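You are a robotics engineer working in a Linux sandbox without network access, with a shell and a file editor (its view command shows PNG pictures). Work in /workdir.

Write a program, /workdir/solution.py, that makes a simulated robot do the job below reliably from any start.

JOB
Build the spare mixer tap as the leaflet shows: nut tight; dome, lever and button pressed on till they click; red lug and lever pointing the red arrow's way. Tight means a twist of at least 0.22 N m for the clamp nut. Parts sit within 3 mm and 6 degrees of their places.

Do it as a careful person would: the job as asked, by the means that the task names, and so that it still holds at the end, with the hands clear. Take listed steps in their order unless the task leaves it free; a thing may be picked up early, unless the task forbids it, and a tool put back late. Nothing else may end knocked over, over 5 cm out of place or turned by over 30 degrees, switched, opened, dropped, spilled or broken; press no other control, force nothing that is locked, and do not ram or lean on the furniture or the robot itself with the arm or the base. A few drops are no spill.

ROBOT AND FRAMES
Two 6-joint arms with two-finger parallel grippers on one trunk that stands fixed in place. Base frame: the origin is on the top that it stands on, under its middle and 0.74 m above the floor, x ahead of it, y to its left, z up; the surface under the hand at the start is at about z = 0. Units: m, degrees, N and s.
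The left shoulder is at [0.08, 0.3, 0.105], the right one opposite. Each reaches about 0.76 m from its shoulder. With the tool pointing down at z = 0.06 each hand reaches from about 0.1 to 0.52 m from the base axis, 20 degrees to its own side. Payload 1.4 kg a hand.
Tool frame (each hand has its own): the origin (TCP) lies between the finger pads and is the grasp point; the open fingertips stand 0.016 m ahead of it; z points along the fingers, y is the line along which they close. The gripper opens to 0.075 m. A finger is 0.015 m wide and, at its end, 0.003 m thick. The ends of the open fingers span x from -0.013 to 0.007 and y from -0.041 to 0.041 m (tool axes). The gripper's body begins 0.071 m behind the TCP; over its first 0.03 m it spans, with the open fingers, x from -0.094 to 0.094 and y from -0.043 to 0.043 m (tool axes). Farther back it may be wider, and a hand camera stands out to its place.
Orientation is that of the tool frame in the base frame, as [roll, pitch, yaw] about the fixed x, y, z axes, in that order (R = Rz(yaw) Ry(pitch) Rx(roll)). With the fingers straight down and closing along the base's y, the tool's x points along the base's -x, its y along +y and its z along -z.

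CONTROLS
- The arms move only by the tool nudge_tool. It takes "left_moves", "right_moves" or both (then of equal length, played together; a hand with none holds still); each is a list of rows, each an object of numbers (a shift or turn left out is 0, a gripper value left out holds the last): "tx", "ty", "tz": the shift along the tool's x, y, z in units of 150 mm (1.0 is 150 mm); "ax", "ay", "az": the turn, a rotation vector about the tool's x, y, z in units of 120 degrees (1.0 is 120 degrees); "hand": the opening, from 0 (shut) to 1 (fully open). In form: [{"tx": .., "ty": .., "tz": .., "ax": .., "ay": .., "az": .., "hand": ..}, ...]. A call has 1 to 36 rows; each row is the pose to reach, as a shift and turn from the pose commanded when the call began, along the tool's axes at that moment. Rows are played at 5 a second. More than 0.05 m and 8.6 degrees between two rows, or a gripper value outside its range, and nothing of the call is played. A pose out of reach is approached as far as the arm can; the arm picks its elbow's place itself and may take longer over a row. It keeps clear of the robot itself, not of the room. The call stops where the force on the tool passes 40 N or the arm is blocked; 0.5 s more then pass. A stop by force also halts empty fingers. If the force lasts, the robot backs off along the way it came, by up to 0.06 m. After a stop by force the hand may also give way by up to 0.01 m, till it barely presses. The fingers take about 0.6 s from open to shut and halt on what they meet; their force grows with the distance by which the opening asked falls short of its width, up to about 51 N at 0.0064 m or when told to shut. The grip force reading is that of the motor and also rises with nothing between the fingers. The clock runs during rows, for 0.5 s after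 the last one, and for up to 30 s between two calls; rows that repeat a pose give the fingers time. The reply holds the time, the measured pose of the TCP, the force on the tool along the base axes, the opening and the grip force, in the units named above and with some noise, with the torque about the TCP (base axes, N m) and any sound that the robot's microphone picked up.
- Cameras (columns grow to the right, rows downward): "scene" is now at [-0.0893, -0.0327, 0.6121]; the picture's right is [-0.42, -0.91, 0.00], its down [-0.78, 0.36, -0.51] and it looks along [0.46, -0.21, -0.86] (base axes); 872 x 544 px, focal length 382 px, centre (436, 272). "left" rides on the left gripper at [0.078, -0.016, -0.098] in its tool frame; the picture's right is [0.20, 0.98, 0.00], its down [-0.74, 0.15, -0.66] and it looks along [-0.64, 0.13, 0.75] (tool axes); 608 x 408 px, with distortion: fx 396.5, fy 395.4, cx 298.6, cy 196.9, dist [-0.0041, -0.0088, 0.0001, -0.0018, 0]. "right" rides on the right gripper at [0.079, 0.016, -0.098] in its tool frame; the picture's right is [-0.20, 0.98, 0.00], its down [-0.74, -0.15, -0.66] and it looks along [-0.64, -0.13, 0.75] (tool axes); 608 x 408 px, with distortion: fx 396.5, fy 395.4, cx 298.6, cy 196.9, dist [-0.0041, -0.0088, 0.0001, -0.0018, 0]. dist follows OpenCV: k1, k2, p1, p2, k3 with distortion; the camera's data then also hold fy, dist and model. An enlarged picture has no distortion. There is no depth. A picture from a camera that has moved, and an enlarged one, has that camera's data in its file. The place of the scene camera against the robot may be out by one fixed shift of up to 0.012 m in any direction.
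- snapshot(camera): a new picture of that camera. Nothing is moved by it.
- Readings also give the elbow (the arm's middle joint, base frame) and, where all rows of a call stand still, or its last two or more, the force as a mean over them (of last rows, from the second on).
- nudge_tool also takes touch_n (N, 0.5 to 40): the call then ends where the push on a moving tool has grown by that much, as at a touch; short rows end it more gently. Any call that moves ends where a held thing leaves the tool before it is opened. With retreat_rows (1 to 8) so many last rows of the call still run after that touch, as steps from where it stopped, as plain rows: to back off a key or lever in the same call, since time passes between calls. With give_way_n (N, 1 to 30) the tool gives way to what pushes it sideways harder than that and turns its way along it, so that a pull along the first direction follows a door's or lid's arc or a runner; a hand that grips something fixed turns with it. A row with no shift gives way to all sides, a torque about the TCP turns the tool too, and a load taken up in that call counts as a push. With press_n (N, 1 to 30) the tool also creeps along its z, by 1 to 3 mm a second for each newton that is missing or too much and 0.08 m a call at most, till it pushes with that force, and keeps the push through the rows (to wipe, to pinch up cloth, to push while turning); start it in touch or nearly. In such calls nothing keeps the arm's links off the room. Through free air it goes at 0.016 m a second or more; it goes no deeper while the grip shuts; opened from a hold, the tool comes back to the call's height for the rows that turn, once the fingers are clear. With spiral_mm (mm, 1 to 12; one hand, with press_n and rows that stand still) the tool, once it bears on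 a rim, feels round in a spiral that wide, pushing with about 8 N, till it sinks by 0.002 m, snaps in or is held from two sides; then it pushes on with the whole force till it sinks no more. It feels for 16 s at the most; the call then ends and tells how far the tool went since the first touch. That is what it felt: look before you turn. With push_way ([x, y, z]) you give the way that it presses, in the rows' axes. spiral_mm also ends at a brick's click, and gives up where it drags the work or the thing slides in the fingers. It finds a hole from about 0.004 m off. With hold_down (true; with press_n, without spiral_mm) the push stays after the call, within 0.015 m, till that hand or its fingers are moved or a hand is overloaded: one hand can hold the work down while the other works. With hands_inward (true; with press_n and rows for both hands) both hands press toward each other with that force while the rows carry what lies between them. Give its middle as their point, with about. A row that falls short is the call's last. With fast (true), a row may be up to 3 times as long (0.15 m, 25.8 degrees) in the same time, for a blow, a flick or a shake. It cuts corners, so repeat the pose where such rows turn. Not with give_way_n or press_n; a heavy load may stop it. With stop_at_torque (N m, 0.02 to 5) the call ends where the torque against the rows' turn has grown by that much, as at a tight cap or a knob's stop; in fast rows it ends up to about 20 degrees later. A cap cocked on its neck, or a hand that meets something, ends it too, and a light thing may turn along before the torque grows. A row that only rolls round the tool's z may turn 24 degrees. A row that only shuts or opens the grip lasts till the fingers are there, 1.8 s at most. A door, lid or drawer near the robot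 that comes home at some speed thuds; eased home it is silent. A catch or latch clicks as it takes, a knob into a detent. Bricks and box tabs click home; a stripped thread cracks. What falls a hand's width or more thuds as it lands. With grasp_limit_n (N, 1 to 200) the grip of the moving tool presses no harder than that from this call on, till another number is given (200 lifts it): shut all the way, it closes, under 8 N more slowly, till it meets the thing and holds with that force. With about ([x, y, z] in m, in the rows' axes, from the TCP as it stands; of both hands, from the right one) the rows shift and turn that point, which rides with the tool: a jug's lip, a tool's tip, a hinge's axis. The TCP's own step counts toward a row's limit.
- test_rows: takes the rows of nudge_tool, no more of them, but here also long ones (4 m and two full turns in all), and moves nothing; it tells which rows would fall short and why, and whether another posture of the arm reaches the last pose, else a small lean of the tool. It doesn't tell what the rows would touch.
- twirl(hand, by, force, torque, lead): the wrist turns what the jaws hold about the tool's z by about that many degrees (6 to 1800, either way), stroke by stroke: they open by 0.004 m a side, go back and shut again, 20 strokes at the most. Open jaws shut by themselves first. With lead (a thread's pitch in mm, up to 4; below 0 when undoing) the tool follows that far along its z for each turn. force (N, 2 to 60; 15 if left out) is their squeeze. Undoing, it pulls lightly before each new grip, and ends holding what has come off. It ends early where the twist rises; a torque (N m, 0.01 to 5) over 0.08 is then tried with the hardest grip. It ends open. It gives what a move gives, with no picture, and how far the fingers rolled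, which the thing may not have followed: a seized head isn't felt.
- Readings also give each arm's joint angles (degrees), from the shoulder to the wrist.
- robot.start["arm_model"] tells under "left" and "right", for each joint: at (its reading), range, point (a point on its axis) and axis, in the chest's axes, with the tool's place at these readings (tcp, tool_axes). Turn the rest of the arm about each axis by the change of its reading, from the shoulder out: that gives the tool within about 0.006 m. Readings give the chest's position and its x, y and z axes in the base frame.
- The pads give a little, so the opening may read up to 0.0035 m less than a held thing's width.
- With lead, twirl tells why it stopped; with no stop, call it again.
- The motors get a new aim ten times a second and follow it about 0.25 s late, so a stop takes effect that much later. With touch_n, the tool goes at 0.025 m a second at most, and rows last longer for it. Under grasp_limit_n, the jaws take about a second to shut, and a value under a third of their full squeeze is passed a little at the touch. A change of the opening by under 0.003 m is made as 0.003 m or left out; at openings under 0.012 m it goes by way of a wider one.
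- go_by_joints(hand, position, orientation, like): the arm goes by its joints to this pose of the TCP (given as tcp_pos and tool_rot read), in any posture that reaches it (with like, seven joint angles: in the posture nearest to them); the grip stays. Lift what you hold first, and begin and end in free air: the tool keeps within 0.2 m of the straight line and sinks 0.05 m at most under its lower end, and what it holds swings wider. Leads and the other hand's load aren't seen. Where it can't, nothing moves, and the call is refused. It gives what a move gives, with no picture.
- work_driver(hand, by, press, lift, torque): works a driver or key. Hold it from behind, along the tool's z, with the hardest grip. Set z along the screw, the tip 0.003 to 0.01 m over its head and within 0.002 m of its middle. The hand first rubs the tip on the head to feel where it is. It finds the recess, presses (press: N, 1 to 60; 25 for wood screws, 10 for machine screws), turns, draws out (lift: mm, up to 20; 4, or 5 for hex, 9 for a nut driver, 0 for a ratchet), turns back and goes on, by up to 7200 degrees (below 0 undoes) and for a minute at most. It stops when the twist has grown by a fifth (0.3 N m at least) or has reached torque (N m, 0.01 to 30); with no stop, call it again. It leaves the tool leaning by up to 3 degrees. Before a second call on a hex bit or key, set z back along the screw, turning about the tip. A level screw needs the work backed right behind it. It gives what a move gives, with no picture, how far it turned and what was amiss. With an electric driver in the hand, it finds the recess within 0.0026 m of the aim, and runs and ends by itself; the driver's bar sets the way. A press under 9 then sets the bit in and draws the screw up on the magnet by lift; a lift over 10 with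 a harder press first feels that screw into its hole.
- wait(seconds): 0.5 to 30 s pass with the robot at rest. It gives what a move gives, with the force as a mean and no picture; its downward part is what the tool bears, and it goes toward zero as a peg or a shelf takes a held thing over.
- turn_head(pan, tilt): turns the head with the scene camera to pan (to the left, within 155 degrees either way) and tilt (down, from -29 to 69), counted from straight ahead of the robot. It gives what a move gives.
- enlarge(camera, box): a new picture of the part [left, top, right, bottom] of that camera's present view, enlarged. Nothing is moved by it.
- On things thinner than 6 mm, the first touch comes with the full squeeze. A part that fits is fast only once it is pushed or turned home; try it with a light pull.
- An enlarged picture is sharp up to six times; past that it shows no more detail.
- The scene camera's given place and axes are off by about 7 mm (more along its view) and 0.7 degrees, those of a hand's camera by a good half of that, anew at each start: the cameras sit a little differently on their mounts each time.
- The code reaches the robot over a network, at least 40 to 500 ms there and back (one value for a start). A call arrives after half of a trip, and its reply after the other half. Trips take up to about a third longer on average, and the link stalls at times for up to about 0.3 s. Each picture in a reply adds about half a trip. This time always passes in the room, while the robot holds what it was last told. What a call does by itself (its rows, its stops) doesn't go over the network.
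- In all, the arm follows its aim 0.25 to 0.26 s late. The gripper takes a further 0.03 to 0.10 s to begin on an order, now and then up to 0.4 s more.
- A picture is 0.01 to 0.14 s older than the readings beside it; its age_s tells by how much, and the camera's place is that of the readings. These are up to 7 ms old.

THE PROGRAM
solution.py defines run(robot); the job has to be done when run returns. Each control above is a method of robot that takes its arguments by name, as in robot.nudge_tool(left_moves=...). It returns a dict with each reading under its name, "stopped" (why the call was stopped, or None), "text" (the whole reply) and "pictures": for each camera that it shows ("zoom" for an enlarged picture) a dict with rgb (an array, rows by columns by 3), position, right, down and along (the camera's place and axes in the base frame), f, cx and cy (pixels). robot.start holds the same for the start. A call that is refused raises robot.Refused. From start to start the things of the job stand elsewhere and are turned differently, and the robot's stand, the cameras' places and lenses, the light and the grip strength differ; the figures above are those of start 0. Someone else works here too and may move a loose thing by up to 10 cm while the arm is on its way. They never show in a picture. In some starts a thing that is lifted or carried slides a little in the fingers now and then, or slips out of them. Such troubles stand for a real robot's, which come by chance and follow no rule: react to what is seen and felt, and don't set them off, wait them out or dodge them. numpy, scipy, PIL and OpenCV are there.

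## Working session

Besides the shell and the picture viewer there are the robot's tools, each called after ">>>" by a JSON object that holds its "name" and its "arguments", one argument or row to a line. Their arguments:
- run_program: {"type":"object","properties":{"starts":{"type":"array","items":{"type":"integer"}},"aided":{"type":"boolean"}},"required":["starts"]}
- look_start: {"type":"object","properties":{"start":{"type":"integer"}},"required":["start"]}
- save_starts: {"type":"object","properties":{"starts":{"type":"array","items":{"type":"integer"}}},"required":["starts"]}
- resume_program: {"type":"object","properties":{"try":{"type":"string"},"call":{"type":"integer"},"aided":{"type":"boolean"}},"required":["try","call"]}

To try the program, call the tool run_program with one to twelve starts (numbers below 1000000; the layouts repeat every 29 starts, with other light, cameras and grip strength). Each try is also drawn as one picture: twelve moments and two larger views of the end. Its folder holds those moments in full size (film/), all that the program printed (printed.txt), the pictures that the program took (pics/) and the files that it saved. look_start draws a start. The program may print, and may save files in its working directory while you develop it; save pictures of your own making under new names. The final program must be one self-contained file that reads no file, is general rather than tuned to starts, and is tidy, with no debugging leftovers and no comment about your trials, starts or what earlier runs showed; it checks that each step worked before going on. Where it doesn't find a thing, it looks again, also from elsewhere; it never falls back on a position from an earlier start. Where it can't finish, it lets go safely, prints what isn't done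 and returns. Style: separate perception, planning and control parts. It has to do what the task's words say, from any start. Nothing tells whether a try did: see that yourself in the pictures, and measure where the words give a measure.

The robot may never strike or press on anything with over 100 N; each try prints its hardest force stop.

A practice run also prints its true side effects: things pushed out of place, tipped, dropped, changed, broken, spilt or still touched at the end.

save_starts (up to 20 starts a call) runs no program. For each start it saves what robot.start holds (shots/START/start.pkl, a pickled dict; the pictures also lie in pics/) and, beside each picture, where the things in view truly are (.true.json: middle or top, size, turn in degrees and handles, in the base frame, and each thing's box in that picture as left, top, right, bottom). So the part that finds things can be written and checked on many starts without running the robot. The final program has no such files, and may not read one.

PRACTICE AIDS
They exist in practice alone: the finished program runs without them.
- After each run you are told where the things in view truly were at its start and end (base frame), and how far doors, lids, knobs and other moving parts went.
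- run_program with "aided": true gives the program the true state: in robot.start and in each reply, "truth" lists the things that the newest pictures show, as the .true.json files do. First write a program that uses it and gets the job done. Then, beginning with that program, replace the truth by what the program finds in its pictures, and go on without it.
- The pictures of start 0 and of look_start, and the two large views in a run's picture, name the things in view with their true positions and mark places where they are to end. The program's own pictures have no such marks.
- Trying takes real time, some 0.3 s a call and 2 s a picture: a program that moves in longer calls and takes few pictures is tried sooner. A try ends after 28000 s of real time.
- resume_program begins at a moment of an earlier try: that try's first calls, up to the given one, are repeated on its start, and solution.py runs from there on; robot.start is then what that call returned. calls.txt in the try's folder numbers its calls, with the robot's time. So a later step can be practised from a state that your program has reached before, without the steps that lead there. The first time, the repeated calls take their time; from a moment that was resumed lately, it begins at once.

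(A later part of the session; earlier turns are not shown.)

>>> {"name": "run_program", "arguments": {
  "starts": [24,28,3,15],
  "aided": true
}}

```text
start 24: the program ran to its end; ended at 155 s after 106 calls; force stops 0; side effects: none; picture: runs/010_start24/film.png
truly, at the start (base frame, m): mixer tap body middle [0.32, 0.121, 0.064], turned 94.0 degrees; deck gasket middle [0.357, 0.384, 0.016], turned -16.0 degrees; deck plate middle [0.382, 0.472, 0.02], turned -16.0 degrees; bearing ring middle [0.307, -0.294, 0.004], turned -164.0 degrees; swivel spout middle [0.468, -0.307, 0.023], turned -29.0 degrees; bearing ring middle [0.46, 0.075, 0.004], turned -19.0 degrees; tap cartridge middle [0.185, 0.181, 0.026], turned 105.0 degrees; clamp nut middle [0.116, 0.023, 0.009], turned 92.0 degrees; dome cover middle [0.278, -0.098, 0.013], turned -102.0 degrees; steel lever middle [0.147, -0.167, 0.017], turned -81.0 degrees; lever button middle [0.12, 0.134, 0.005], turned -176.0 degrees; spout stand middle [0.437, -0.223, 0.029], turned -93.0 degrees; plate rest middle [0.369, 0.428, 0.007], turned -106.0 degrees; leaflet middle [0.604, 0.17, 0.133], turned -90.0 degrees
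truly, at the end (base frame, m): mixer tap body middle [0.32, 0.121, 0.064], turned 94.0 degrees; deck gasket middle [0.357, 0.384, 0.016], turned -16.0 degrees; deck plate middle [0.382, 0.472, 0.02], turned -16.0 degrees; bearing ring middle [0.307, -0.294, 0.004], turned -156.0 degrees; swivel spout middle [0.474, -0.309, 0.023], turned -22.0 degrees; bearing ring middle [0.46, 0.075, 0.004], turned -19.0 degrees; tap cartridge middle [0.185, 0.181, 0.026], turned 105.0 degrees; clamp nut middle [0.116, 0.023, 0.009], turned 92.0 degrees; dome cover middle [0.278, -0.098, 0.013], turned -102.0 degrees; steel lever middle [0.147, -0.167, 0.017], turned -81.0 degrees; lever button middle [0.12, 0.134, 0.005], turned -176.0 degrees; spout stand middle [0.436, -0.222, 0.029], turned -93.0 degrees; plate rest middle [0.369, 0.428, 0.007], turned -106.0 degrees
-1.56  -0.98 -10.71  -0.13   1.41  -0.08] F [ 0.   0.4 -3.6] M [ 0.32 -0.13 -0.01] op 49.6 51.1
[63 94s] held 0.78 152 [ 0.01  0.06 -0.04  0.45  0.06  0.43]
   [66 99s] fingers miss [-1.94  2.16 -2.2   1.22  0.54 -0.28] F [-0.1  0.4  1.2] M [-0.01  0.06  0.01] op 65.5 0.0
-- ('ring', 25, 0.5, 0)
[69 104s] locate 0.82 331 [-0.67 -3.74  3.8  -0.49 -0.09 -0.  ]
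   [71 108s] settled miss [-0.32  0.5  -0.17  0.12  0.09  0.16] F [-0.6 -0.3  0.3] M [ 0.02  0.   -0.01] op 65.5 0.1
[72 108s] held 0.77 308 [ 0.11  0.78  1.    0.02  0.23 -0.25]
   [73 110s] fingers miss [-0.1  -0.41 -0.86  0.    0.15  0.12] F [-0.4  0.5  0.7] M [0.   0.02 0.01] op 47.0 23.2
[74 110s] held 0.90 352 [-0.06 -0.03  1.11  0.18  0.1   0.16]
   [75 113s] lifted miss [-0.4  -0.18 -3.52 -0.05  0.03  0.08] F [-0.6  0.4 -0.5] M [-0.02  0.   -0.04] op 47.0 23.3
[76 113s] held 0.87 342 [-0.43  0.29  0.48  0.12  0.02  0.21]
   [79 117s] fingers miss [ 0.34 -1.13 -0.66 -0.4  -0.34 -0.04] F [-0.3  0.7  0.4] M [ 0.    0.01 -0.01] op 64.0 0.1
-- ('ring', 40, 0.5, 3)
[82 122s] locate 0.89 355 [ 0.21  1.59 -0.41 -0.1   0.2   0.  ]
   [84 126s] settled miss [-0.54  0.19  0.66 -0.01 -0.03 -0.18] F [-0.2  0.   0.7] M [ 0.01  0.03 -0.01] op 64.0 0.0
[85 126s] held 0.87 337 [-0.58 -0.92  1.68  0.03 -0.11  0.08]
   [86 128s] fingers miss [-0.16  0.96 -0.93  0.1   0.41 -0.08] F [ 0.1 -0.5 -0.1] M [ 0.   -0.02  0.02] op 47.0 24.3
[87 128s] held 0.81 306 [-2.97  0.81  2.99 -0.1  -0.07 -0.14]
   [88 130s] lifted miss [ 0.04  1.09 -2.59  0.05  0.59 -0.22] F [ 0.2  0.4 -1.4] M [ 0.   -0.01 -0.01] op 47.0 23.5
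[89 130s] held 0.89 337 [-4.34  0.22  2.08 -0.17 -0.47  0.17]
   [92 135s] fingers miss [ 0.03  0.44  0.07  0.18  0.04 -0.12] F [ 0.2 -0.3  0. ] M [-0.02  0.02 -0.05] op 64.0 0.2
-- ('ring', 10, 0.5, 0)
[95 140s] locate 0.87 356 [-0.62 -1.32  0.75 -0.06  0.06 -0.  ]
   [97 143s] settled miss [-0.    0.16 -0.14 -0.07 -0.1  -0.01] F [-0.5 -0.3  0.3] M [-0.03  0.   -0.04] op 64.0 0.1
[98 143s] held 0.92 373 [-0.08 -0.02  1.12 -0.05 -0.03  0.05]
   [99 146s] fingers miss [-0.81  0.45 -1.14 -0.03  0.41  0.19] F [-0.8  0.1 -0.1] M [-0.03  0.    0.02] op 47.7 24.4
[100 146s] held 0.89 359 [-0.19  0.81  0.96  0.07 -0.06 -0.32]
   [101 148s] lifted miss [-0.6  -0.02 -4.77  0.05  0.61  0.11] F [0.1 0.1 0.2] M [ 0.   -0.01  0.02] op 47.7 24.1
[102 148s] held 0.85 343 [-1.19  0.28  0.08  0.19 -0.59 -0.31]
   [105 153s] fingers miss [-0.26  0.46 -1.1  -0.07  0.2   0.3 ] F [-0.1  0.1  0.1] M [-0.02  0.05 -0.02] op 63.6 0.0

start 28: the program ran to its end; ended at 44 s after 28 calls; force stops 0; side effects: mixer spout is still touched; picture: runs/010_start28/film.png
truly, at the start (base frame, m): mixer tap body middle [0.308, 0.118, 0.064], turned -88.0 degrees; deck gasket middle [0.264, 0.379, 0.016], turned -19.0 degrees; deck plate middle [0.294, 0.466, 0.02], turned -19.0 degrees; bearing ring middle [0.449, 0.122, 0.004], turned -176.0 degrees; swivel spout middle [0.511, -0.219, 0.077], turned -21.0 degrees; bearing ring middle [0.222, -0.285, 0.004], turned 108.0 degrees; tap cartridge middle [0.091, 0.009, 0.026], turned -30.0 degrees; clamp nut middle [0.392, -0.14, 0.009], turned 124.0 degrees; dome cover middle [0.318, -0.276, 0.013], turned 69.0 degrees; steel lever middle [0.279, -0.365, 0.017], turned 81.0 degrees; lever button middle [0.466, -0.062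, 0.005], turned -25.0 degrees; spout stand middle [0.513, -0.213, 0.029], turned -111.0 degrees; plate rest middle [0.279, 0.423, 0.007], turned -109.0 degrees; leaflet middle [0.595, 0.16, 0.133], turned -88.0 degrees
truly, at the end (base frame, m): mixer tap body middle [0.308, 0.118, 0.064], turned -88.0 degrees; deck gasket middle [0.264, 0.379, 0.016], turned -19.0 degrees; deck plate middle [0.294, 0.466, 0.02], turned -19.0 degrees; bearing ring middle [0.449, 0.122, 0.004], turned -176.0 degrees; swivel spout middle [0.489, -0.227, 0.118], turned -30.0 degrees; bearing ring middle [0.222, -0.285, 0.004], turned 108.0 degrees; tap cartridge middle [0.091, 0.009, 0.026], turned -30.0 degrees; clamp nut middle [0.392, -0.14, 0.009], turned 124.0 degrees; dome cover middle [0.318, -0.276, 0.013], turned 69.0 degrees; lever button middle [0.466, -0.062, 0.005], turned -25.0 degrees; spout stand middle [0.512, -0.21, 0.076], turned -113.0 degrees; plate rest middle [0.279, 0.423, 0.007], turned -109.0 degrees; leaflet middle [0.595, 0.16, 0.133], turned -88.0 degrees
   [3 6s] fingers miss [ 0.52 -0.68 -1.09 -0.1   0.16 -0.23] F [ 0.5  0.9 -0.3] M [-0.01  0.01  0.01] op 75.0 0.1
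   [5 8s] fingers miss [ 0.42 -0.48 -0.69 -0.04 -0.09 -0.  ] F [ 0.9 -0.5  0.4] M [-0.01  0.02  0.01] op 20.0 0.1
[6 8s] mount [-2.7   1.38  3.37  0.1   0.13 -0.18]
[8 12s] board 0.92 213 [-0.1   1.71  1.55 -0.67  0.81 -0.34]
[10 16s] board 0.90 276 [ 1.36  4.2   1.17 -0.43 -0.36  0.9 ]
[12 19s] board 0.92 230 [-0.5   0.72  3.5  -0.3  -0.31  0.22]
[14 25s] board 0.95 271 [-1.27 -0.38  0.23 -0.05 -0.1  -0.26]
[16 27s] board 0.89 199 [-0.33 -0.26 -0.59  0.01 -0.22 -0.03]
right [ 3.19 -3.79  2.02 -0.49 -1.08  0.12] [ 0.    0.62  0.68 -0.21  0.65  0.7 ] [ 0.7   0.08 -0.24  0.21  0.05  0.01]
-- ('spout', (150, 20, 2))
[18 32s] locate 0.78 178 [ 1.65 -1.3   2.    0.04 -0.71  0.05]
   [21 36s] settled miss [ 0.06 -0.33 -0.25 -0.22 -0.08 -0.1 ] F [-0.8  0.6 -0.2] M [-0.02  0.05  0.01] op 65.0 0.0
[22 36s] held 0.48 100 [-1.15  0.74  0.54  0.56 -0.31  0.18]
   [23 38s] fingers miss [ 0.77  0.79  0.75  0.06  0.02 -0.39] F [-1.4 -0.8 -0.6] M [ 0.14 -0.02 -0.01] op 49.7 50.5
[24 38s] held 0.66 136 [-1.09  0.03  0.52 -0.18  0.01  0.54]
   [25 40s] lifted miss [-3.34 -2.25 -5.28 -0.88  1.18 -0.51] F [-1.4 -0.6 -4. ] M [ 0.13 -0.02 -0.02] op 49.4 48.9
[26 40s] held 0.63 116 [ -0.46   0.18   1.91   0.58 -15.92   3.06]
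   [27 43s] higher miss [-2.91 -3.33 -3.84 -1.09  1.14 -0.48] F [-1.8  0.2 -3.3] M [ 0.12 -0.05 -0.03] op 49.1 47.2
[28 43s] held 0.58 121 [  0.19   0.17   0.39   0.87 -15.17  -0.45]
Traceback (most recent call last):
  File "solution.py", line 1590, in dev_main
    try: body(w)
         ~~~~^^^
  File "solution.py", line 1637, in body
    i=min(ok,key=lambda i:c[i]);trial(w,h,sp,G.T[i],.0492,200,('spout',ks[i]),True)
                                ~~~~~^^^^^^^^^^^^^^^^^^^^^^^^^^^^^^^^^^^^^^^^^^^^^^
  File "solution.py", line 1622, in trial
    h.line(raised(thing.T,.01)@inv(held),pace=.5);h.weight=np.zeros(4);h.line(thing.T@inv(held),pace=.3,hold=1)
    ~~~~~~^^^^^^^^^^^^^^^^^^^^^^^^^^^^^^^^^^^^^^^
  File "solution.py", line 1298, in line
    return self.follow(self.arm.joints(np.array(poses)), **options)
           ~~~~~~~~~~~^^^^^^^^^^^^^^^^^^^^^^^^^^^^^^^^^^^^^^^^^^^^^
  File "solution.py", line 1274, in follow
    raise Trouble("a pose is out of reach")
<run_path>.Trouble: a pose is out of reach

start 3: the program ran to its end; ended at 135 s after 105 calls; force stops 0; side effects: none; picture: runs/010_start3/film.png
truly, at the start (base frame, m): mixer tap body middle [0.315, 0.135, 0.064], turned -83.0 degrees; deck gasket middle [0.323, 0.392, 0.016], turned -6.0 degrees; deck plate middle [0.332, 0.483, 0.02], turned -6.0 degrees; bearing ring middle [0.269, -0.191, 0.004], turned -169.0 degrees; swivel spout middle [0.496, -0.245, 0.031], turned -166.0 degrees; bearing ring middle [0.571, -0.08, 0.004], turned 162.0 degrees; tap cartridge middle [0.211, -0.096, 0.026], turned 134.0 degrees; clamp nut middle [0.256, -0.274, 0.009], turned -160.0 degrees; dome cover middle [0.351, -0.135, 0.013], turned 85.0 degrees; steel lever middle [0.155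, -0.211, 0.017], turned 75.0 degrees; lever button middle [0.157, -0.123, 0.005], turned -145.0 degrees; spout stand middle [0.453, -0.195, 0.029], turned -90.0 degrees; plate rest middle [0.328, 0.438, 0.007], turned -96.0 degrees; leaflet middle [0.575, 0.193, 0.133], turned -90.0 degrees
truly, at the end (base frame, m): mixer tap body middle [0.315, 0.135, 0.064], turned -83.0 degrees; deck gasket middle [0.323, 0.392, 0.016], turned -6.0 degrees; deck plate middle [0.332, 0.483, 0.02], turned -6.0 degrees; bearing ring middle [0.269, -0.194, 0.004], turned -169.0 degrees; swivel spout middle [0.484, -0.25, 0.031], turned -162.0 degrees; bearing ring middle [0.571, -0.08, 0.004], turned 162.0 degrees; tap cartridge middle [0.211, -0.096, 0.026], turned 134.0 degrees; clamp nut middle [0.256, -0.274, 0.009], turned -160.0 degrees; dome cover middle [0.351, -0.135, 0.013], turned 85.0 degrees; steel lever middle [0.155, -0.211, 0.017], turned 75.0 degrees; lever button middle [0.157, -0.123, 0.005], turned -145.0 degrees; spout stand middle [0.453, -0.195, 0.029], turned -90.0 degrees; plate rest middle [0.328, 0.438, 0.007], turned -96.0 degrees; leaflet middle [0.575, 0.193, 0.133], turned -90.0 degrees
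 [57 79s] higher miss [-0.35 -0.91 -9.45 -0.01  0.77  0.09] F [ 0.  -0.7 -3.9] M [-0.33 -0.1   0.  ] op 49.0 50.9
[58 79s] held 0.67 143 [-0.1  -0.16  0.16  0.36 -0.14  0.69]
   [61 83s] fingers miss [-2.27 -1.03 -0.29 -0.56  0.94  0.35] F [-1.1  0.2  0.5] M [-0.02  0.01 -0.01] op 65.0 0.1
-- ('ring', 25, 0.5, 0)
[64 88s] locate 0.90 360 [-2.87 -3.08  2.9  -0.33 -0.03  0.  ]
   [66 91s] settled miss [ 0.01  0.29  0.21  0.07 -0.15 -0.06] F [0.7 0.2 0.2] M [0.02 0.05 0.01] op 65.0 0.2
[67 91s] held 0.90 360 [ 0.13 -0.73  0.95  0.2   0.06  0.19]
   [68 93s] fingers miss [-0.46 -0.33 -1.33 -0.05  0.18  0.21] F [-0.8  0.3 -0.4] M [-0.03 -0.02  0.  ] op 47.7 24.0
[69 93s] held 0.90 357 [ 0.3  -0.58  0.82  0.14 -0.04  0.22]
   [70 95s] lifted miss [-1.12 -1.23 -4.13 -0.22  0.44  0.14] F [ 0.6  0.  -0.4] M [-0.01 -0.02 -0.03] op 47.7 24.0
[71 95s] held 0.89 351 [-1.08 -0.76 -0.28  0.23 -0.31  0.13]
   [74 99s] fingers miss [-0.42 -1.64 -0.14  0.03  0.01 -0.04] F [-0.5 -0.1  0.8] M [-0.02 -0.02  0.  ] op 63.7 0.1
-- ('ring', 40, 0.5, 3)
[77 103s] locate 0.81 319 [ 0.4  -2.86 -0.5  -0.05  0.05 -0.  ]
   [81 108s] settled miss [-0.49  0.1  -0.77 -0.01  0.12 -0.16] F [-0.9  0.  -0.1] M [0.   0.03 0.02] op 63.7 0.1
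[82 108s] held 0.80 313 [-0.02  0.14  1.05 -0.02  0.05  0.04]
   [83 110s] fingers miss [-0.29 -0.11 -0.68  0.03  0.27 -0.34] F [-0.1  0.4  0.2] M [ 0.02 -0.03 -0.01] op 47.4 24.6
[84 110s] held 0.76 292 [-0.39 -0.62  0.99  0.21  0.03  0.24]
   [85 112s] lifted miss [-1.15  0.33 -3.2  -0.    0.6  -0.39] F [-0.4  0.1 -0.6] M [0.   0.01 0.03] op 47.4 24.7
[86 112s] held 0.78 302 [-0.44 -0.9   1.13  0.32  0.07  0.18]
   [89 116s] fingers miss [ 1.29 -0.81  1.42 -0.19 -0.11 -0.35] F [ 0.1 -0.6  0.8] M [-0.01  0.    0.02] op 64.3 0.1
-- ('ring', 10, 0.5, 0)
[92 121s] locate 0.90 366 [-1.06  0.05  0.85 -0.12 -0.    0.  ]
   [96 126s] settled miss [-0.6  -1.05 -1.13 -0.3   0.07 -0.05] F [-1.6 -1.5 -0.5] M [ 0.02 -0.02  0.01] op 64.3 0.1
[97 126s] held 0.94 380 [-0.08 -0.99  1.02  0.14 -0.06  0.49]
   [98 128s] fingers miss [-0.5  -1.25 -1.12 -0.31  0.07  0.05] F [-0.1 -0.1  0.6] M [-0.02 -0.01 -0.02] op 47.4 24.0
[99 128s] held 0.91 365 [-0.09 -1.6   0.94  0.13 -0.12  0.73]
   [100 129s] lifted miss [-0.26 -0.83 -2.31 -0.31  0.07  0.05] F [-0.9 -0.2 -1.2] M [0.05 0.01 0.  ] op 47.4 24.1
[101 129s] held 0.80 321 [-0.1  -0.73  0.92  0.07 -0.06  0.37]
   [104 134s] fingers miss [ 1.09 -0.2   1.77  0.11 -0.59 -0.  ] F [ 0.   0.5 -0.3] M [ 0.01  0.01 -0.02] op 64.3 0.0

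start 15: the program ran to its end; ended at 91 s after 71 calls; force stops 0; side effects: none; picture: runs/010_start15/film.png
truly, at the start (base frame, m): mixer tap body middle [0.306, 0.028, 0.064], turned -92.0 degrees; deck gasket middle [0.324, 0.274, 0.016], turned -6.0 degrees; deck plate middle [0.334, 0.365, 0.02], turned -6.0 degrees; bearing ring middle [0.204, -0.205, 0.004], turned -103.0 degrees; swivel spout middle [0.62, -0.302, 0.023], turned 31.0 degrees; bearing ring middle [0.235, -0.39, 0.004], turned -79.0 degrees; tap cartridge middle [0.444, -0.052, 0.026], turned 168.0 degrees; clamp nut middle [0.338, -0.225, 0.009], turned -111.0 degrees; dome cover middle [0.346, -0.375, 0.013], turned 127.0 degrees; steel lever middle [0.069, -0.097, 0.017], turned -37.0 degrees; lever button middle [0.14, -0.179, 0.005], turned -62.0 degrees; plate rest middle [0.329, 0.319, 0.007], turned -96.0 degrees; spout stand middle [0.523, -0.304, 0.029], turned -76.0 degrees; leaflet middle [0.59, 0.142, 0.133], turned -89.0 degrees
truly, at the end (base frame, m): mixer tap body middle [0.306, 0.028, 0.064], turned -92.0 degrees; deck gasket middle [0.324, 0.274, 0.016], turned -6.0 degrees; deck plate middle [0.334, 0.365, 0.02], turned -6.0 degrees; bearing ring middle [0.204, -0.205, 0.004], turned -103.0 degrees; swivel spout middle [0.619, -0.306, 0.023], turned 31.0 degrees; bearing ring middle [0.236, -0.389, 0.004], turned -79.0 degrees; tap cartridge middle [0.444, -0.052, 0.026], turned 168.0 degrees; clamp nut middle [0.338, -0.225, 0.009], turned -111.0 degrees; dome cover middle [0.346, -0.375, 0.013], turned 127.0 degrees; steel lever middle [0.069, -0.097, 0.017], turned -37.0 degrees; lever button middle [0.14, -0.179, 0.005], turned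 -62.0 degrees; plate rest middle [0.329, 0.319, 0.007], turned -96.0 degrees; spout stand middle [0.522, -0.304, 0.029], turned -76.0 degrees
  0.5  -1.75 -0.23  2.19  0.27]
   [26 38s] higher miss [-1.53  0.1  -3.03 -0.    0.14 -0.07] F [-1.2 -0.2 -2.9] M [0.33 0.18 0.01] op 48.8 57.0
[27 38s] held 0.86 166 [ 0.05 -0.01 -0.08  0.25  0.04  0.25]
   [30 43s] fingers miss [-1.35 -1.14  1.52  0.16  0.53 -0.28] F [1.1 0.1 0.4] M [0.   0.02 0.  ] op 64.7 0.1
-- ('ring', 25, 0.5, 0)
[33 48s] locate 0.93 376 [ 0.78 -2.43  4.61 -0.7   0.05 -0.  ]
   [35 50s] settled miss [ 0.36  0.22  0.15 -0.09 -0.05 -0.02] F [0.  0.1 0.2] M [ 0.    0.05 -0.01] op 64.7 0.1
[36 50s] held 0.92 367 [ 0.36  0.09  0.81 -0.04 -0.01  0.01]
   [37 52s] fingers miss [ 0.08  0.26  0.06  0.12 -0.04  0.08] F [ 0.5 -0.9 -0.2] M [-0.01  0.04  0.03] op 48.0 22.7
[38 52s] held 0.91 364 [ 0.31  0.46  0.69 -0.17 -0.05 -0.06]
   [39 54s] lifted miss [-0.6   0.87 -4.31  0.21  0.23  0.04] F [ 0.1  0.7 -0.7] M [ 0.02 -0.02  0.03] op 48.0 22.1
[40 54s] held 0.92 366 [ 0.16  0.34  0.67 -0.1  -0.32  0.07]
   [43 58s] fingers miss [ 1.17  0.81 -0.04 -0.03  0.07 -0.02] F [0.5 0.5 0.3] M [-0.01  0.   -0.02] op 64.0 0.0
-- ('ring', 40, 0.5, 3)
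[46 61s] locate 0.88 349 [ 0.83  2.36 -0.57 -0.04  0.03  0.  ]
   [49 65s] settled miss [-0.33 -0.57  0.41 -0.06 -0.06  0.17] F [0.2 0.9 0.1] M [-0.01  0.01 -0.02] op 64.0 0.0
[50 65s] held 0.87 338 [-0.94 -0.06  1.34 -0.07 -0.01  0.13]
   [51 67s] fingers miss [-0.31 -1.51 -0.01 -0.04  0.08  0.35] F [0.6 0.2 0. ] M [ 0.   -0.01 -0.05] op 48.0 22.0
[52 67s] held 0.84 326 [-1.01  0.06  1.48 -0.    0.02  0.12]
   [53 69s] lifted miss [-0.39 -0.73 -3.09 -0.06  0.24  0.31] F [ 0.6  0.8 -1.8] M [-0.02 -0.01  0.  ] op 48.0 22.1
[54 69s] held 0.91 354 [-0.68  0.33  0.71 -0.2  -0.03  0.1 ]
   [57 73s] fingers miss [ 0.01 -1.35  1.2  -0.02 -0.14  0.09] F [-0.6 -1.3  0.7] M [0.02 0.01 0.01] op 64.0 0.0
-- ('ring', 10, 0.5, 0)
[60 79s] locate 0.91 375 [-0.93 -2.52  1.13  0.04 -0.07  0.  ]
   [62 82s] settled miss [ 0.32 -0.13 -0.13 -0.01 -0.32 -0.02] F [ 0.3 -0.5  0.7] M [0.   0.02 0.02] op 64.0 0.2
[63 82s] held 0.84 341 [-0.35  0.62  1.22 -0.16 -0.09 -0.2 ]
   [64 84s] fingers miss [ 0.41  0.57 -0.11  0.2  -0.37 -0.09] F [-0.2 -0.6  1.6] M [ 0.02  0.   -0.02] op 47.6 21.4
[65 84s] held 0.79 320 [-0.17  0.86  1.04 -0.22 -0.13 -0.1 ]
   [66 86s] lifted miss [ 0.15  0.62 -2.59  0.25 -0.15 -0.07] F [ 0.   0.5 -0.2] M [ 0.01 -0.04  0.01] op 47.6 21.5
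[67 86s] held 0.84 339 [ 0.03  0.37  1.08  0.01 -0.12 -0.29]
   [70 90s] fingers miss [ 0.9   0.87 -0.77  0.1  -0.29  0.1 ] F [-0.1 -0.2 -0.2] M [0.04 0.02 0.02] op 64.4 0.0
```

```bash
cd /workdir/runs; for s in 24 28 3 15; do echo ==== $s; grep -v board 010_start$s/printed.txt | cut -c1-170 | tail -n +4 | grep -v fingers; done
```

```text
==== 24
right [-0.77 -5.02  1.01 -0.85 -0.66 -0.71] [-0.    0.36  0.28 -0.41  2.66  0.82] [ 0.94  0.23 -0.55  0.12 -0.07 -0.03]
-- ('spout', (180, 0, 2))
[18 32s] locate 0.72 151 [ 1.79 -2.05  3.36  0.6  -1.24 -0.13]
   [22 38s] settled miss [ 0.27 -0.33 -2.03 -0.15  0.09 -0.18] F [-0.1 -0.5  0.2] M [-0.01 -0.05  0.02] op 65.1 0.0
[23 38s] held 0.75 177 [-0.69  0.79 -0.17 -0.24 -0.05  0.31]
[25 40s] held 0.73 172 [ 0.62 -0.71 -0.68 -0.04  0.04  0.76]
   [26 42s] lifted miss [-2.11 -0.88 -7.14 -0.3   1.05 -0.06] F [ 0.7  0.3 -3.1] M [ 0.26 -0.18  0.01] op 48.9 50.9
[27 42s] held 0.78 172 [-0.59 -0.02 -0.23  0.35 -5.64  0.47]
   [28 45s] higher miss [-1.33 -0.6  -6.16 -0.35  0.97 -0.01] F [ 0.4  0.5 -3. ] M [ 0.26 -0.14 -0.02] op 48.9 51.2
[29 45s] held 0.72 145 [-0.48 -0.    0.44  0.15 -5.39 -0.07]
-- ('spout', (30, 20, 2))
[35 58s] locate 0.72 170 [-1.28 -0.99  0.56 -0.26  0.76 -0.1 ]
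   [39 64s] settled miss [ 0.98 -0.08  0.93 -0.19 -0.14 -0.33] F [ 0.   0.  -0.3] M [ 0.01  0.02 -0.02] op 64.9 0.0
[40 64s] held 0.76 167 [ 1.41 -0.48  0.67  0.61 -1.11 -0.04]
[42 66s] held 0.65 137 [ 0.96  0.32  1.42  0.33 -0.88  0.22]
   [43 68s] lifted miss [-1.99 -0.38 -1.75 -0.58  0.76 -0.08] F [-0.2 -0.1 -3.6] M [ 0.2  -0.11 -0.06] op 49.6 51.2
[44 68s] held 0.81 175 [ 0.54  0.14  3.59 -0.32  7.86 -0.34]
   [45 71s] higher miss [-3.39 -1.   -1.56 -0.57  1.05 -0.16] F [-0.8 -0.5 -3.3] M [ 0.19 -0.03 -0.04] op 49.3 49.8
[46 71s] held 0.76 168 [-0.03 -0.02 -0.73  0.33  9.66  0.07]
-- ('spout', (45, 35, 2))
[52 80s] locate 0.58 129 [ 0.06 -0.31 -1.52  1.06  3.56 -0.7 ]
   [56 86s] settled miss [ 0.24  0.65 -0.44  0.35 -0.   -0.05] F [-0.9 -0.1  0.7] M [0.04 0.   0.02] op 65.1 0.1
[57 86s] held 0.79 164 [ 0.04 -0.44  1.44  0.47  1.21  0.92]
[59 88s] held 0.79 152 [-0.93  0.27  1.34  0.84  1.25  1.26]
   [60 91s] lifted miss [ -2.73  -2.06 -11.28  -0.14   1.5   -0.1 ] F [ 1.3  0.5 -3. ] M [ 0.35 -0.14 -0.01] op 49.6 51.2
[61 91s] held 0.81 153 [-0.03  0.32  1.29  0.48  3.79  1.57]
   [62 94s] higher miss [ -1.56  -0.98 -10.71  -0.13   1.41  -0.08] F [ 0.   0.4 -3.6] M [ 0.32 -0.13 -0.01] op 49.6 51.1
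[63 94s] held 0.78 152 [ 0.01  0.06 -0.04  0.45  0.06  0.43]
-- ('ring', 25, 0.5, 0)
[69 104s] locate 0.82 331 [-0.67 -3.74  3.8  -0.49 -0.09 -0.  ]
   [71 108s] settled miss [-0.32  0.5  -0.17  0.12  0.09  0.16] F [-0.6 -0.3  0.3] M [ 0.02  0.   -0.01] op 65.5 0.1
[72 108s] held 0.77 308 [ 0.11  0.78  1.    0.02  0.23 -0.25]
[74 110s] held 0.90 352 [-0.06 -0.03  1.11  0.18  0.1   0.16]
   [75 113s] lifted miss [-0.4  -0.18 -3.52 -0.05  0.03  0.08] F [-0.6  0.4 -0.5] M [-0.02  0.   -0.04] op 47.0 23.3
[76 113s] held 0.87 342 [-0.43  0.29  0.48  0.12  0.02  0.21]
-- ('ring', 40, 0.5, 3)
[82 122s] locate 0.89 355 [ 0.21  1.59 -0.41 -0.1   0.2   0.  ]
   [84 126s] settled miss [-0.54  0.19  0.66 -0.01 -0.03 -0.18] F [-0.2  0.   0.7] M [ 0.01  0.03 -0.01] op 64.0 0.0
[85 126s] held 0.87 337 [-0.58 -0.92  1.68  0.03 -0.11  0.08]
[87 128s] held 0.81 306 [-2.97  0.81  2.99 -0.1  -0.07 -0.14]
   [88 130s] lifted miss [ 0.04  1.09 -2.59  0.05  0.59 -0.22] F [ 0.2  0.4 -1.4] M [ 0.   -0.01 -0.01] op 47.0 23.5
[89 130s] held 0.89 337 [-4.34  0.22  2.08 -0.17 -0.47  0.17]
-- ('ring', 10, 0.5, 0)
[95 140s] locate 0.87 356 [-0.62 -1.32  0.75 -0.06  0.06 -0.  ]
   [97 143s] settled miss [-0.    0.16 -0.14 -0.07 -0.1  -0.01] F [-0.5 -0.3  0.3] M [-0.03  0.   -0.04] op 64.0 0.1
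[98 143s] held 0.92 373 [-0.08 -0.02  1.12 -0.05 -0.03  0.05]
[100 146s] held 0.89 359 [-0.19  0.81  0.96  0.07 -0.06 -0.32]
   [101 148s] lifted miss [-0.6  -0.02 -4.77  0.05  0.61  0.11] F [0.1 0.1 0.2] M [ 0.   -0.01  0.02] op 47.7 24.1
[102 148s] held 0.85 343 [-1.19  0.28  0.08  0.19 -0.59 -0.31]
==== 28
right [ 3.19 -3.79  2.02 -0.49 -1.08  0.12] [ 0.    0.62  0.68 -0.21  0.65  0.7 ] [ 0.7   0.08 -0.24  0.21  0.05  0.01]
-- ('spout', (150, 20, 2))
[18 32s] locate 0.78 178 [ 1.65 -1.3   2.    0.04 -0.71  0.05]
   [21 36s] settled miss [ 0.06 -0.33 -0.25 -0.22 -0.08 -0.1 ] F [-0.8  0.6 -0.2] M [-0.02  0.05  0.01] op 65.0 0.0
[22 36s] held 0.48 100 [-1.15  0.74  0.54  0.56 -0.31  0.18]
[24 38s] held 0.66 136 [-1.09  0.03  0.52 -0.18  0.01  0.54]
   [25 40s] lifted miss [-3.34 -2.25 -5.28 -0.88  1.18 -0.51] F [-1.4 -0.6 -4. ] M [ 0.13 -0.02 -0.02] op 49.4 48.9
[26 40s] held 0.63 116 [ -0.46   0.18   1.91   0.58 -15.92   3.06]
   [27 43s] higher miss [-2.91 -3.33 -3.84 -1.09  1.14 -0.48] F [-1.8  0.2 -3.3] M [ 0.12 -0.05 -0.03] op 49.1 47.2
[28 43s] held 0.58 121 [  0.19   0.17   0.39   0.87 -15.17  -0.45]
Traceback (most recent call last):
  File "solution.py", line 1590, in dev_main
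    try: body(w)
         ~~~~^^^
  File "solution.py", line 1637, in body
    i=min(ok,key=lambda i:c[i]);trial(w,h,sp,G.T[i],.0492,200,('spout',ks[i]),True)
                                ~~~~~^^^^^^^^^^^^^^^^^^^^^^^^^^^^^^^^^^^^^^^^^^^^^^
  File "solution.py", line 1622, in trial
    h.line(raised(thing.T,.01)@inv(held),pace=.5);h.weight=np.zeros(4);h.line(thing.T@inv(held),pace=.3,hold=1)
    ~~~~~~^^^^^^^^^^^^^^^^^^^^^^^^^^^^^^^^^^^^^^^
  File "solution.py", line 1298, in line
    return self.follow(self.arm.joints(np.array(poses)), **options)
           ~~~~~~~~~~~^^^^^^^^^^^^^^^^^^^^^^^^^^^^^^^^^^^^^^^^^^^^^
  File "solution.py", line 1274, in follow
    raise Trouble("a pose is out of reach")
<run_path>.Trouble: a pose is out of reach
==== 3
right [-9.35  0.59  1.88 -0.86 -0.28 -0.73] [-0.   -0.03 -0.12 -1.41  0.95 -1.21] [ 0.39  0.17 -0.38  0.6   0.26 -0.06]
-- ('spout', (0, 20, 2))
[18 30s] locate 0.64 153 [-2.1  -4.54  3.12 -1.09 -0.13 -0.44]
   [20 33s] settled miss [ 0.25  0.11 -0.42 -0.16 -0.03 -0.17] F [-2.9  0.9 -0.6] M [0.   0.03 0.  ] op 65.0 0.0
[21 33s] held 0.68 164 [-0.85 -0.03  0.03  0.6   0.96  0.37]
[23 35s] held 0.64 151 [-0.76 -0.45  0.52 -0.42  0.87  0.48]
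   [24 37s] lifted miss [-0.4  -0.61 -6.26 -0.08  0.49 -0.22] F [ 1.8 -0.4 -3.9] M [-0.34 -0.08 -0.01] op 49.0 51.0
[25 37s] held 0.62 146 [-1.51 -0.46  0.26 -0.51  1.59  0.39]
   [26 39s] higher miss [-0.32 -0.79 -7.16 -0.    0.61 -0.23] F [-0.5  0.1 -4.5] M [-0.32 -0.13  0.02] op 49.0 50.5
[27 39s] held 0.68 159 [ 0.   -0.14 -0.03  0.24  0.07 -0.1 ]
-- ('spout', (210, 20, 2))
[33 51s] locate 0.69 147 [-2.46 -5.58  2.96 -1.38 -0.72  0.17]
   [36 55s] settled miss [ 0.08 -0.39 -0.74  0.07  0.21 -0.09] F [-1.7 -0.4  0.3] M [0.02 0.03 0.  ] op 65.0 0.0
[37 55s] held 0.67 180 [-0.43 -0.9   1.17 -0.15  0.06  0.06]
[39 57s] held 0.63 170 [-0.45 -1.07  1.21  0.01  0.02 -0.05]
   [40 58s] lifted miss [ 2.07  0.38 -6.18  0.6   0.05 -0.  ] F [ 0.5 -0.3 -3.5] M [-0.17 -0.03 -0.03] op 49.6 50.0
[41 58s] held 0.59 148 [-1.12 -0.98  1.67 -0.18 -6.44 -1.78]
   [42 61s] higher miss [ 4.15  0.51 -4.4   0.77 -0.46 -0.09] F [ 0.8  1.8 -2.5] M [-0.06  0.   -0.09] op 49.0 48.0
[43 61s] held 0.66 161 [-0.8  -0.31  0.55 -0.69 -9.63 -4.13]
-- ('spout', (225, 10, 2))
[49 69s] locate 0.81 159 [-0.69  1.9   0.56  0.38  0.15  2.69]
   [51 72s] settled miss [-0.21 -0.48 -0.4   0.02 -0.1  -0.12] F [ 0.6 -0.1 -0.2] M [ 0.06  0.07 -0.04] op 65.0 0.1
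[52 72s] held 0.64 146 [-0.78 -0.84  1.69 -0.13 -0.3   0.56]
[54 74s] held 0.56 128 [-0.03 -0.36  0.57  0.27  0.27 -0.33]
   [55 76s] lifted miss [-0.62 -0.45 -9.96  0.07  0.74  0.14] F [-0.2  0.7 -4.1] M [-0.3  -0.1   0.01] op 49.0 51.3
[56 76s] held 0.65 139 [-0.72 -1.12  0.8   0.35 -2.35 -0.1 ]
   [57 79s] higher miss [-0.35 -0.91 -9.45 -0.01  0.77  0.09] F [ 0.  -0.7 -3.9] M [-0.33 -0.1   0.  ] op 49.0 50.9
[58 79s] held 0.67 143 [-0.1  -0.16  0.16  0.36 -0.14  0.69]
-- ('ring', 25, 0.5, 0)
[64 88s] locate 0.90 360 [-2.87 -3.08  2.9  -0.33 -0.03  0.  ]
   [66 91s] settled miss [ 0.01  0.29  0.21  0.07 -0.15 -0.06] F [0.7 0.2 0.2] M [0.02 0.05 0.01] op 65.0 0.2
[67 91s] held 0.90 360 [ 0.13 -0.73  0.95  0.2   0.06  0.19]
[69 93s] held 0.90 357 [ 0.3  -0.58  0.82  0.14 -0.04  0.22]
   [70 95s] lifted miss [-1.12 -1.23 -4.13 -0.22  0.44  0.14] F [ 0.6  0.  -0.4] M [-0.01 -0.02 -0.03] op 47.7 24.0
[71 95s] held 0.89 351 [-1.08 -0.76 -0.28  0.23 -0.31  0.13]
-- ('ring', 40, 0.5, 3)
[77 103s] locate 0.81 319 [ 0.4  -2.86 -0.5  -0.05  0.05 -0.  ]
   [81 108s] settled miss [-0.49  0.1  -0.77 -0.01  0.12 -0.16] F [-0.9  0.  -0.1] M [0.   0.03 0.02] op 63.7 0.1
[82 108s] held 0.80 313 [-0.02  0.14  1.05 -0.02  0.05  0.04]
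[84 110s] held 0.76 292 [-0.39 -0.62  0.99  0.21  0.03  0.24]
   [85 112s] lifted miss [-1.15  0.33 -3.2  -0.    0.6  -0.39] F [-0.4  0.1 -0.6] M [0.   0.01 0.03] op 47.4 24.7
[86 112s] held 0.78 302 [-0.44 -0.9   1.13  0.32  0.07  0.18]
-- ('ring', 10, 0.5, 0)
[92 121s] locate 0.90 366 [-1.06  0.05  0.85 -0.12 -0.    0.  ]
   [96 126s] settled miss [-0.6  -1.05 -1.13 -0.3   0.07 -0.05] F [-1.6 -1.5 -0.5] M [ 0.02 -0.02  0.01] op 64.3 0.1
[97 126s] held 0.94 380 [-0.08 -0.99  1.02  0.14 -0.06  0.49]
[99 128s] held 0.91 365 [-0.09 -1.6   0.94  0.13 -0.12  0.73]
   [100 129s] lifted miss [-0.26 -0.83 -2.31 -0.31  0.07  0.05] F [-0.9 -0.2 -1.2] M [0.05 0.01 0.  ] op 47.4 24.1
[101 129s] held 0.80 321 [-0.1  -0.73  0.92  0.07 -0.06  0.37]
==== 15
right [10.31 -5.61 -0.9  -0.31 -0.06  0.  ] [ 0.   -0.22  0.1   2.3   0.9   2.07] [ 0.79  0.12 -0.43  0.01 -0.17 -0.  ]
-- ('spout', (45, 35, 2))
[18 29s] locate 0.73 151 [ 4.38 -4.25  1.46 -0.13  0.72  0.08]
   [20 32s] settled miss [-0.27 -0.37 -0.25 -0.16 -0.02  0.11] F [-1.3  0.   0.6] M [ 0.   -0.02 -0.03] op 65.1 0.1
[21 32s] held 0.54 101 [ 2.85 -0.03  1.05 -0.1   7.51  0.25]
[23 34s] held 0.74 145 [ 0.77  1.23 -1.49  0.22  0.39  0.09]
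   [24 36s] lifted miss [ 0.16  0.35 -0.43 -0.01  0.14 -0.17] F [-0.2 -0.4 -4.3] M [0.3  0.19 0.  ] op 48.8 57.4
[25 36s] held 0.86 166 [ 1.01  0.5  -1.75 -0.23  2.19  0.27]
   [26 38s] higher miss [-1.53  0.1  -3.03 -0.    0.14 -0.07] F [-1.2 -0.2 -2.9] M [0.33 0.18 0.01] op 48.8 57.0
[27 38s] held 0.86 166 [ 0.05 -0.01 -0.08  0.25  0.04  0.25]
-- ('ring', 25, 0.5, 0)
[33 48s] locate 0.93 376 [ 0.78 -2.43  4.61 -0.7   0.05 -0.  ]
   [35 50s] settled miss [ 0.36  0.22  0.15 -0.09 -0.05 -0.02] F [0.  0.1 0.2] M [ 0.    0.05 -0.01] op 64.7 0.1
[36 50s] held 0.92 367 [ 0.36  0.09  0.81 -0.04 -0.01  0.01]
[38 52s] held 0.91 364 [ 0.31  0.46  0.69 -0.17 -0.05 -0.06]
   [39 54s] lifted miss [-0.6   0.87 -4.31  0.21  0.23  0.04] F [ 0.1  0.7 -0.7] M [ 0.02 -0.02  0.03] op 48.0 22.1
[40 54s] held 0.92 366 [ 0.16  0.34  0.67 -0.1  -0.32  0.07]
-- ('ring', 40, 0.5, 3)
[46 61s] locate 0.88 349 [ 0.83  2.36 -0.57 -0.04  0.03  0.  ]
   [49 65s] settled miss [-0.33 -0.57  0.41 -0.06 -0.06  0.17] F [0.2 0.9 0.1] M [-0.01  0.01 -0.02] op 64.0 0.0
[50 65s] held 0.87 338 [-0.94 -0.06  1.34 -0.07 -0.01  0.13]
[52 67s] held 0.84 326 [-1.01  0.06  1.48 -0.    0.02  0.12]
   [53 69s] lifted miss [-0.39 -0.73 -3.09 -0.06  0.24  0.31] F [ 0.6  0.8 -1.8] M [-0.02 -0.01  0.  ] op 48.0 22.1
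[54 69s] held 0.91 354 [-0.68  0.33  0.71 -0.2  -0.03  0.1 ]
-- ('ring', 10, 0.5, 0)
[60 79s] locate 0.91 375 [-0.93 -2.52  1.13  0.04 -0.07  0.  ]
   [62 82s] settled miss [ 0.32 -0.13 -0.13 -0.01 -0.32 -0.02] F [ 0.3 -0.5  0.7] M [0.   0.02 0.02] op 64.0 0.2
[63 82s] held 0.84 341 [-0.35  0.62  1.22 -0.16 -0.09 -0.2 ]
[65 84s] held 0.79 320 [-0.17  0.86  1.04 -0.22 -0.13 -0.1 ]
   [66 86s] lifted miss [ 0.15  0.62 -2.59  0.25 -0.15 -0.07] F [ 0.   0.5 -0.2] M [ 0.01 -0.04  0.01] op 47.6 21.5
[67 86s] held 0.84 339 [ 0.03  0.37  1.08  0.01 -0.12 -0.29]
```

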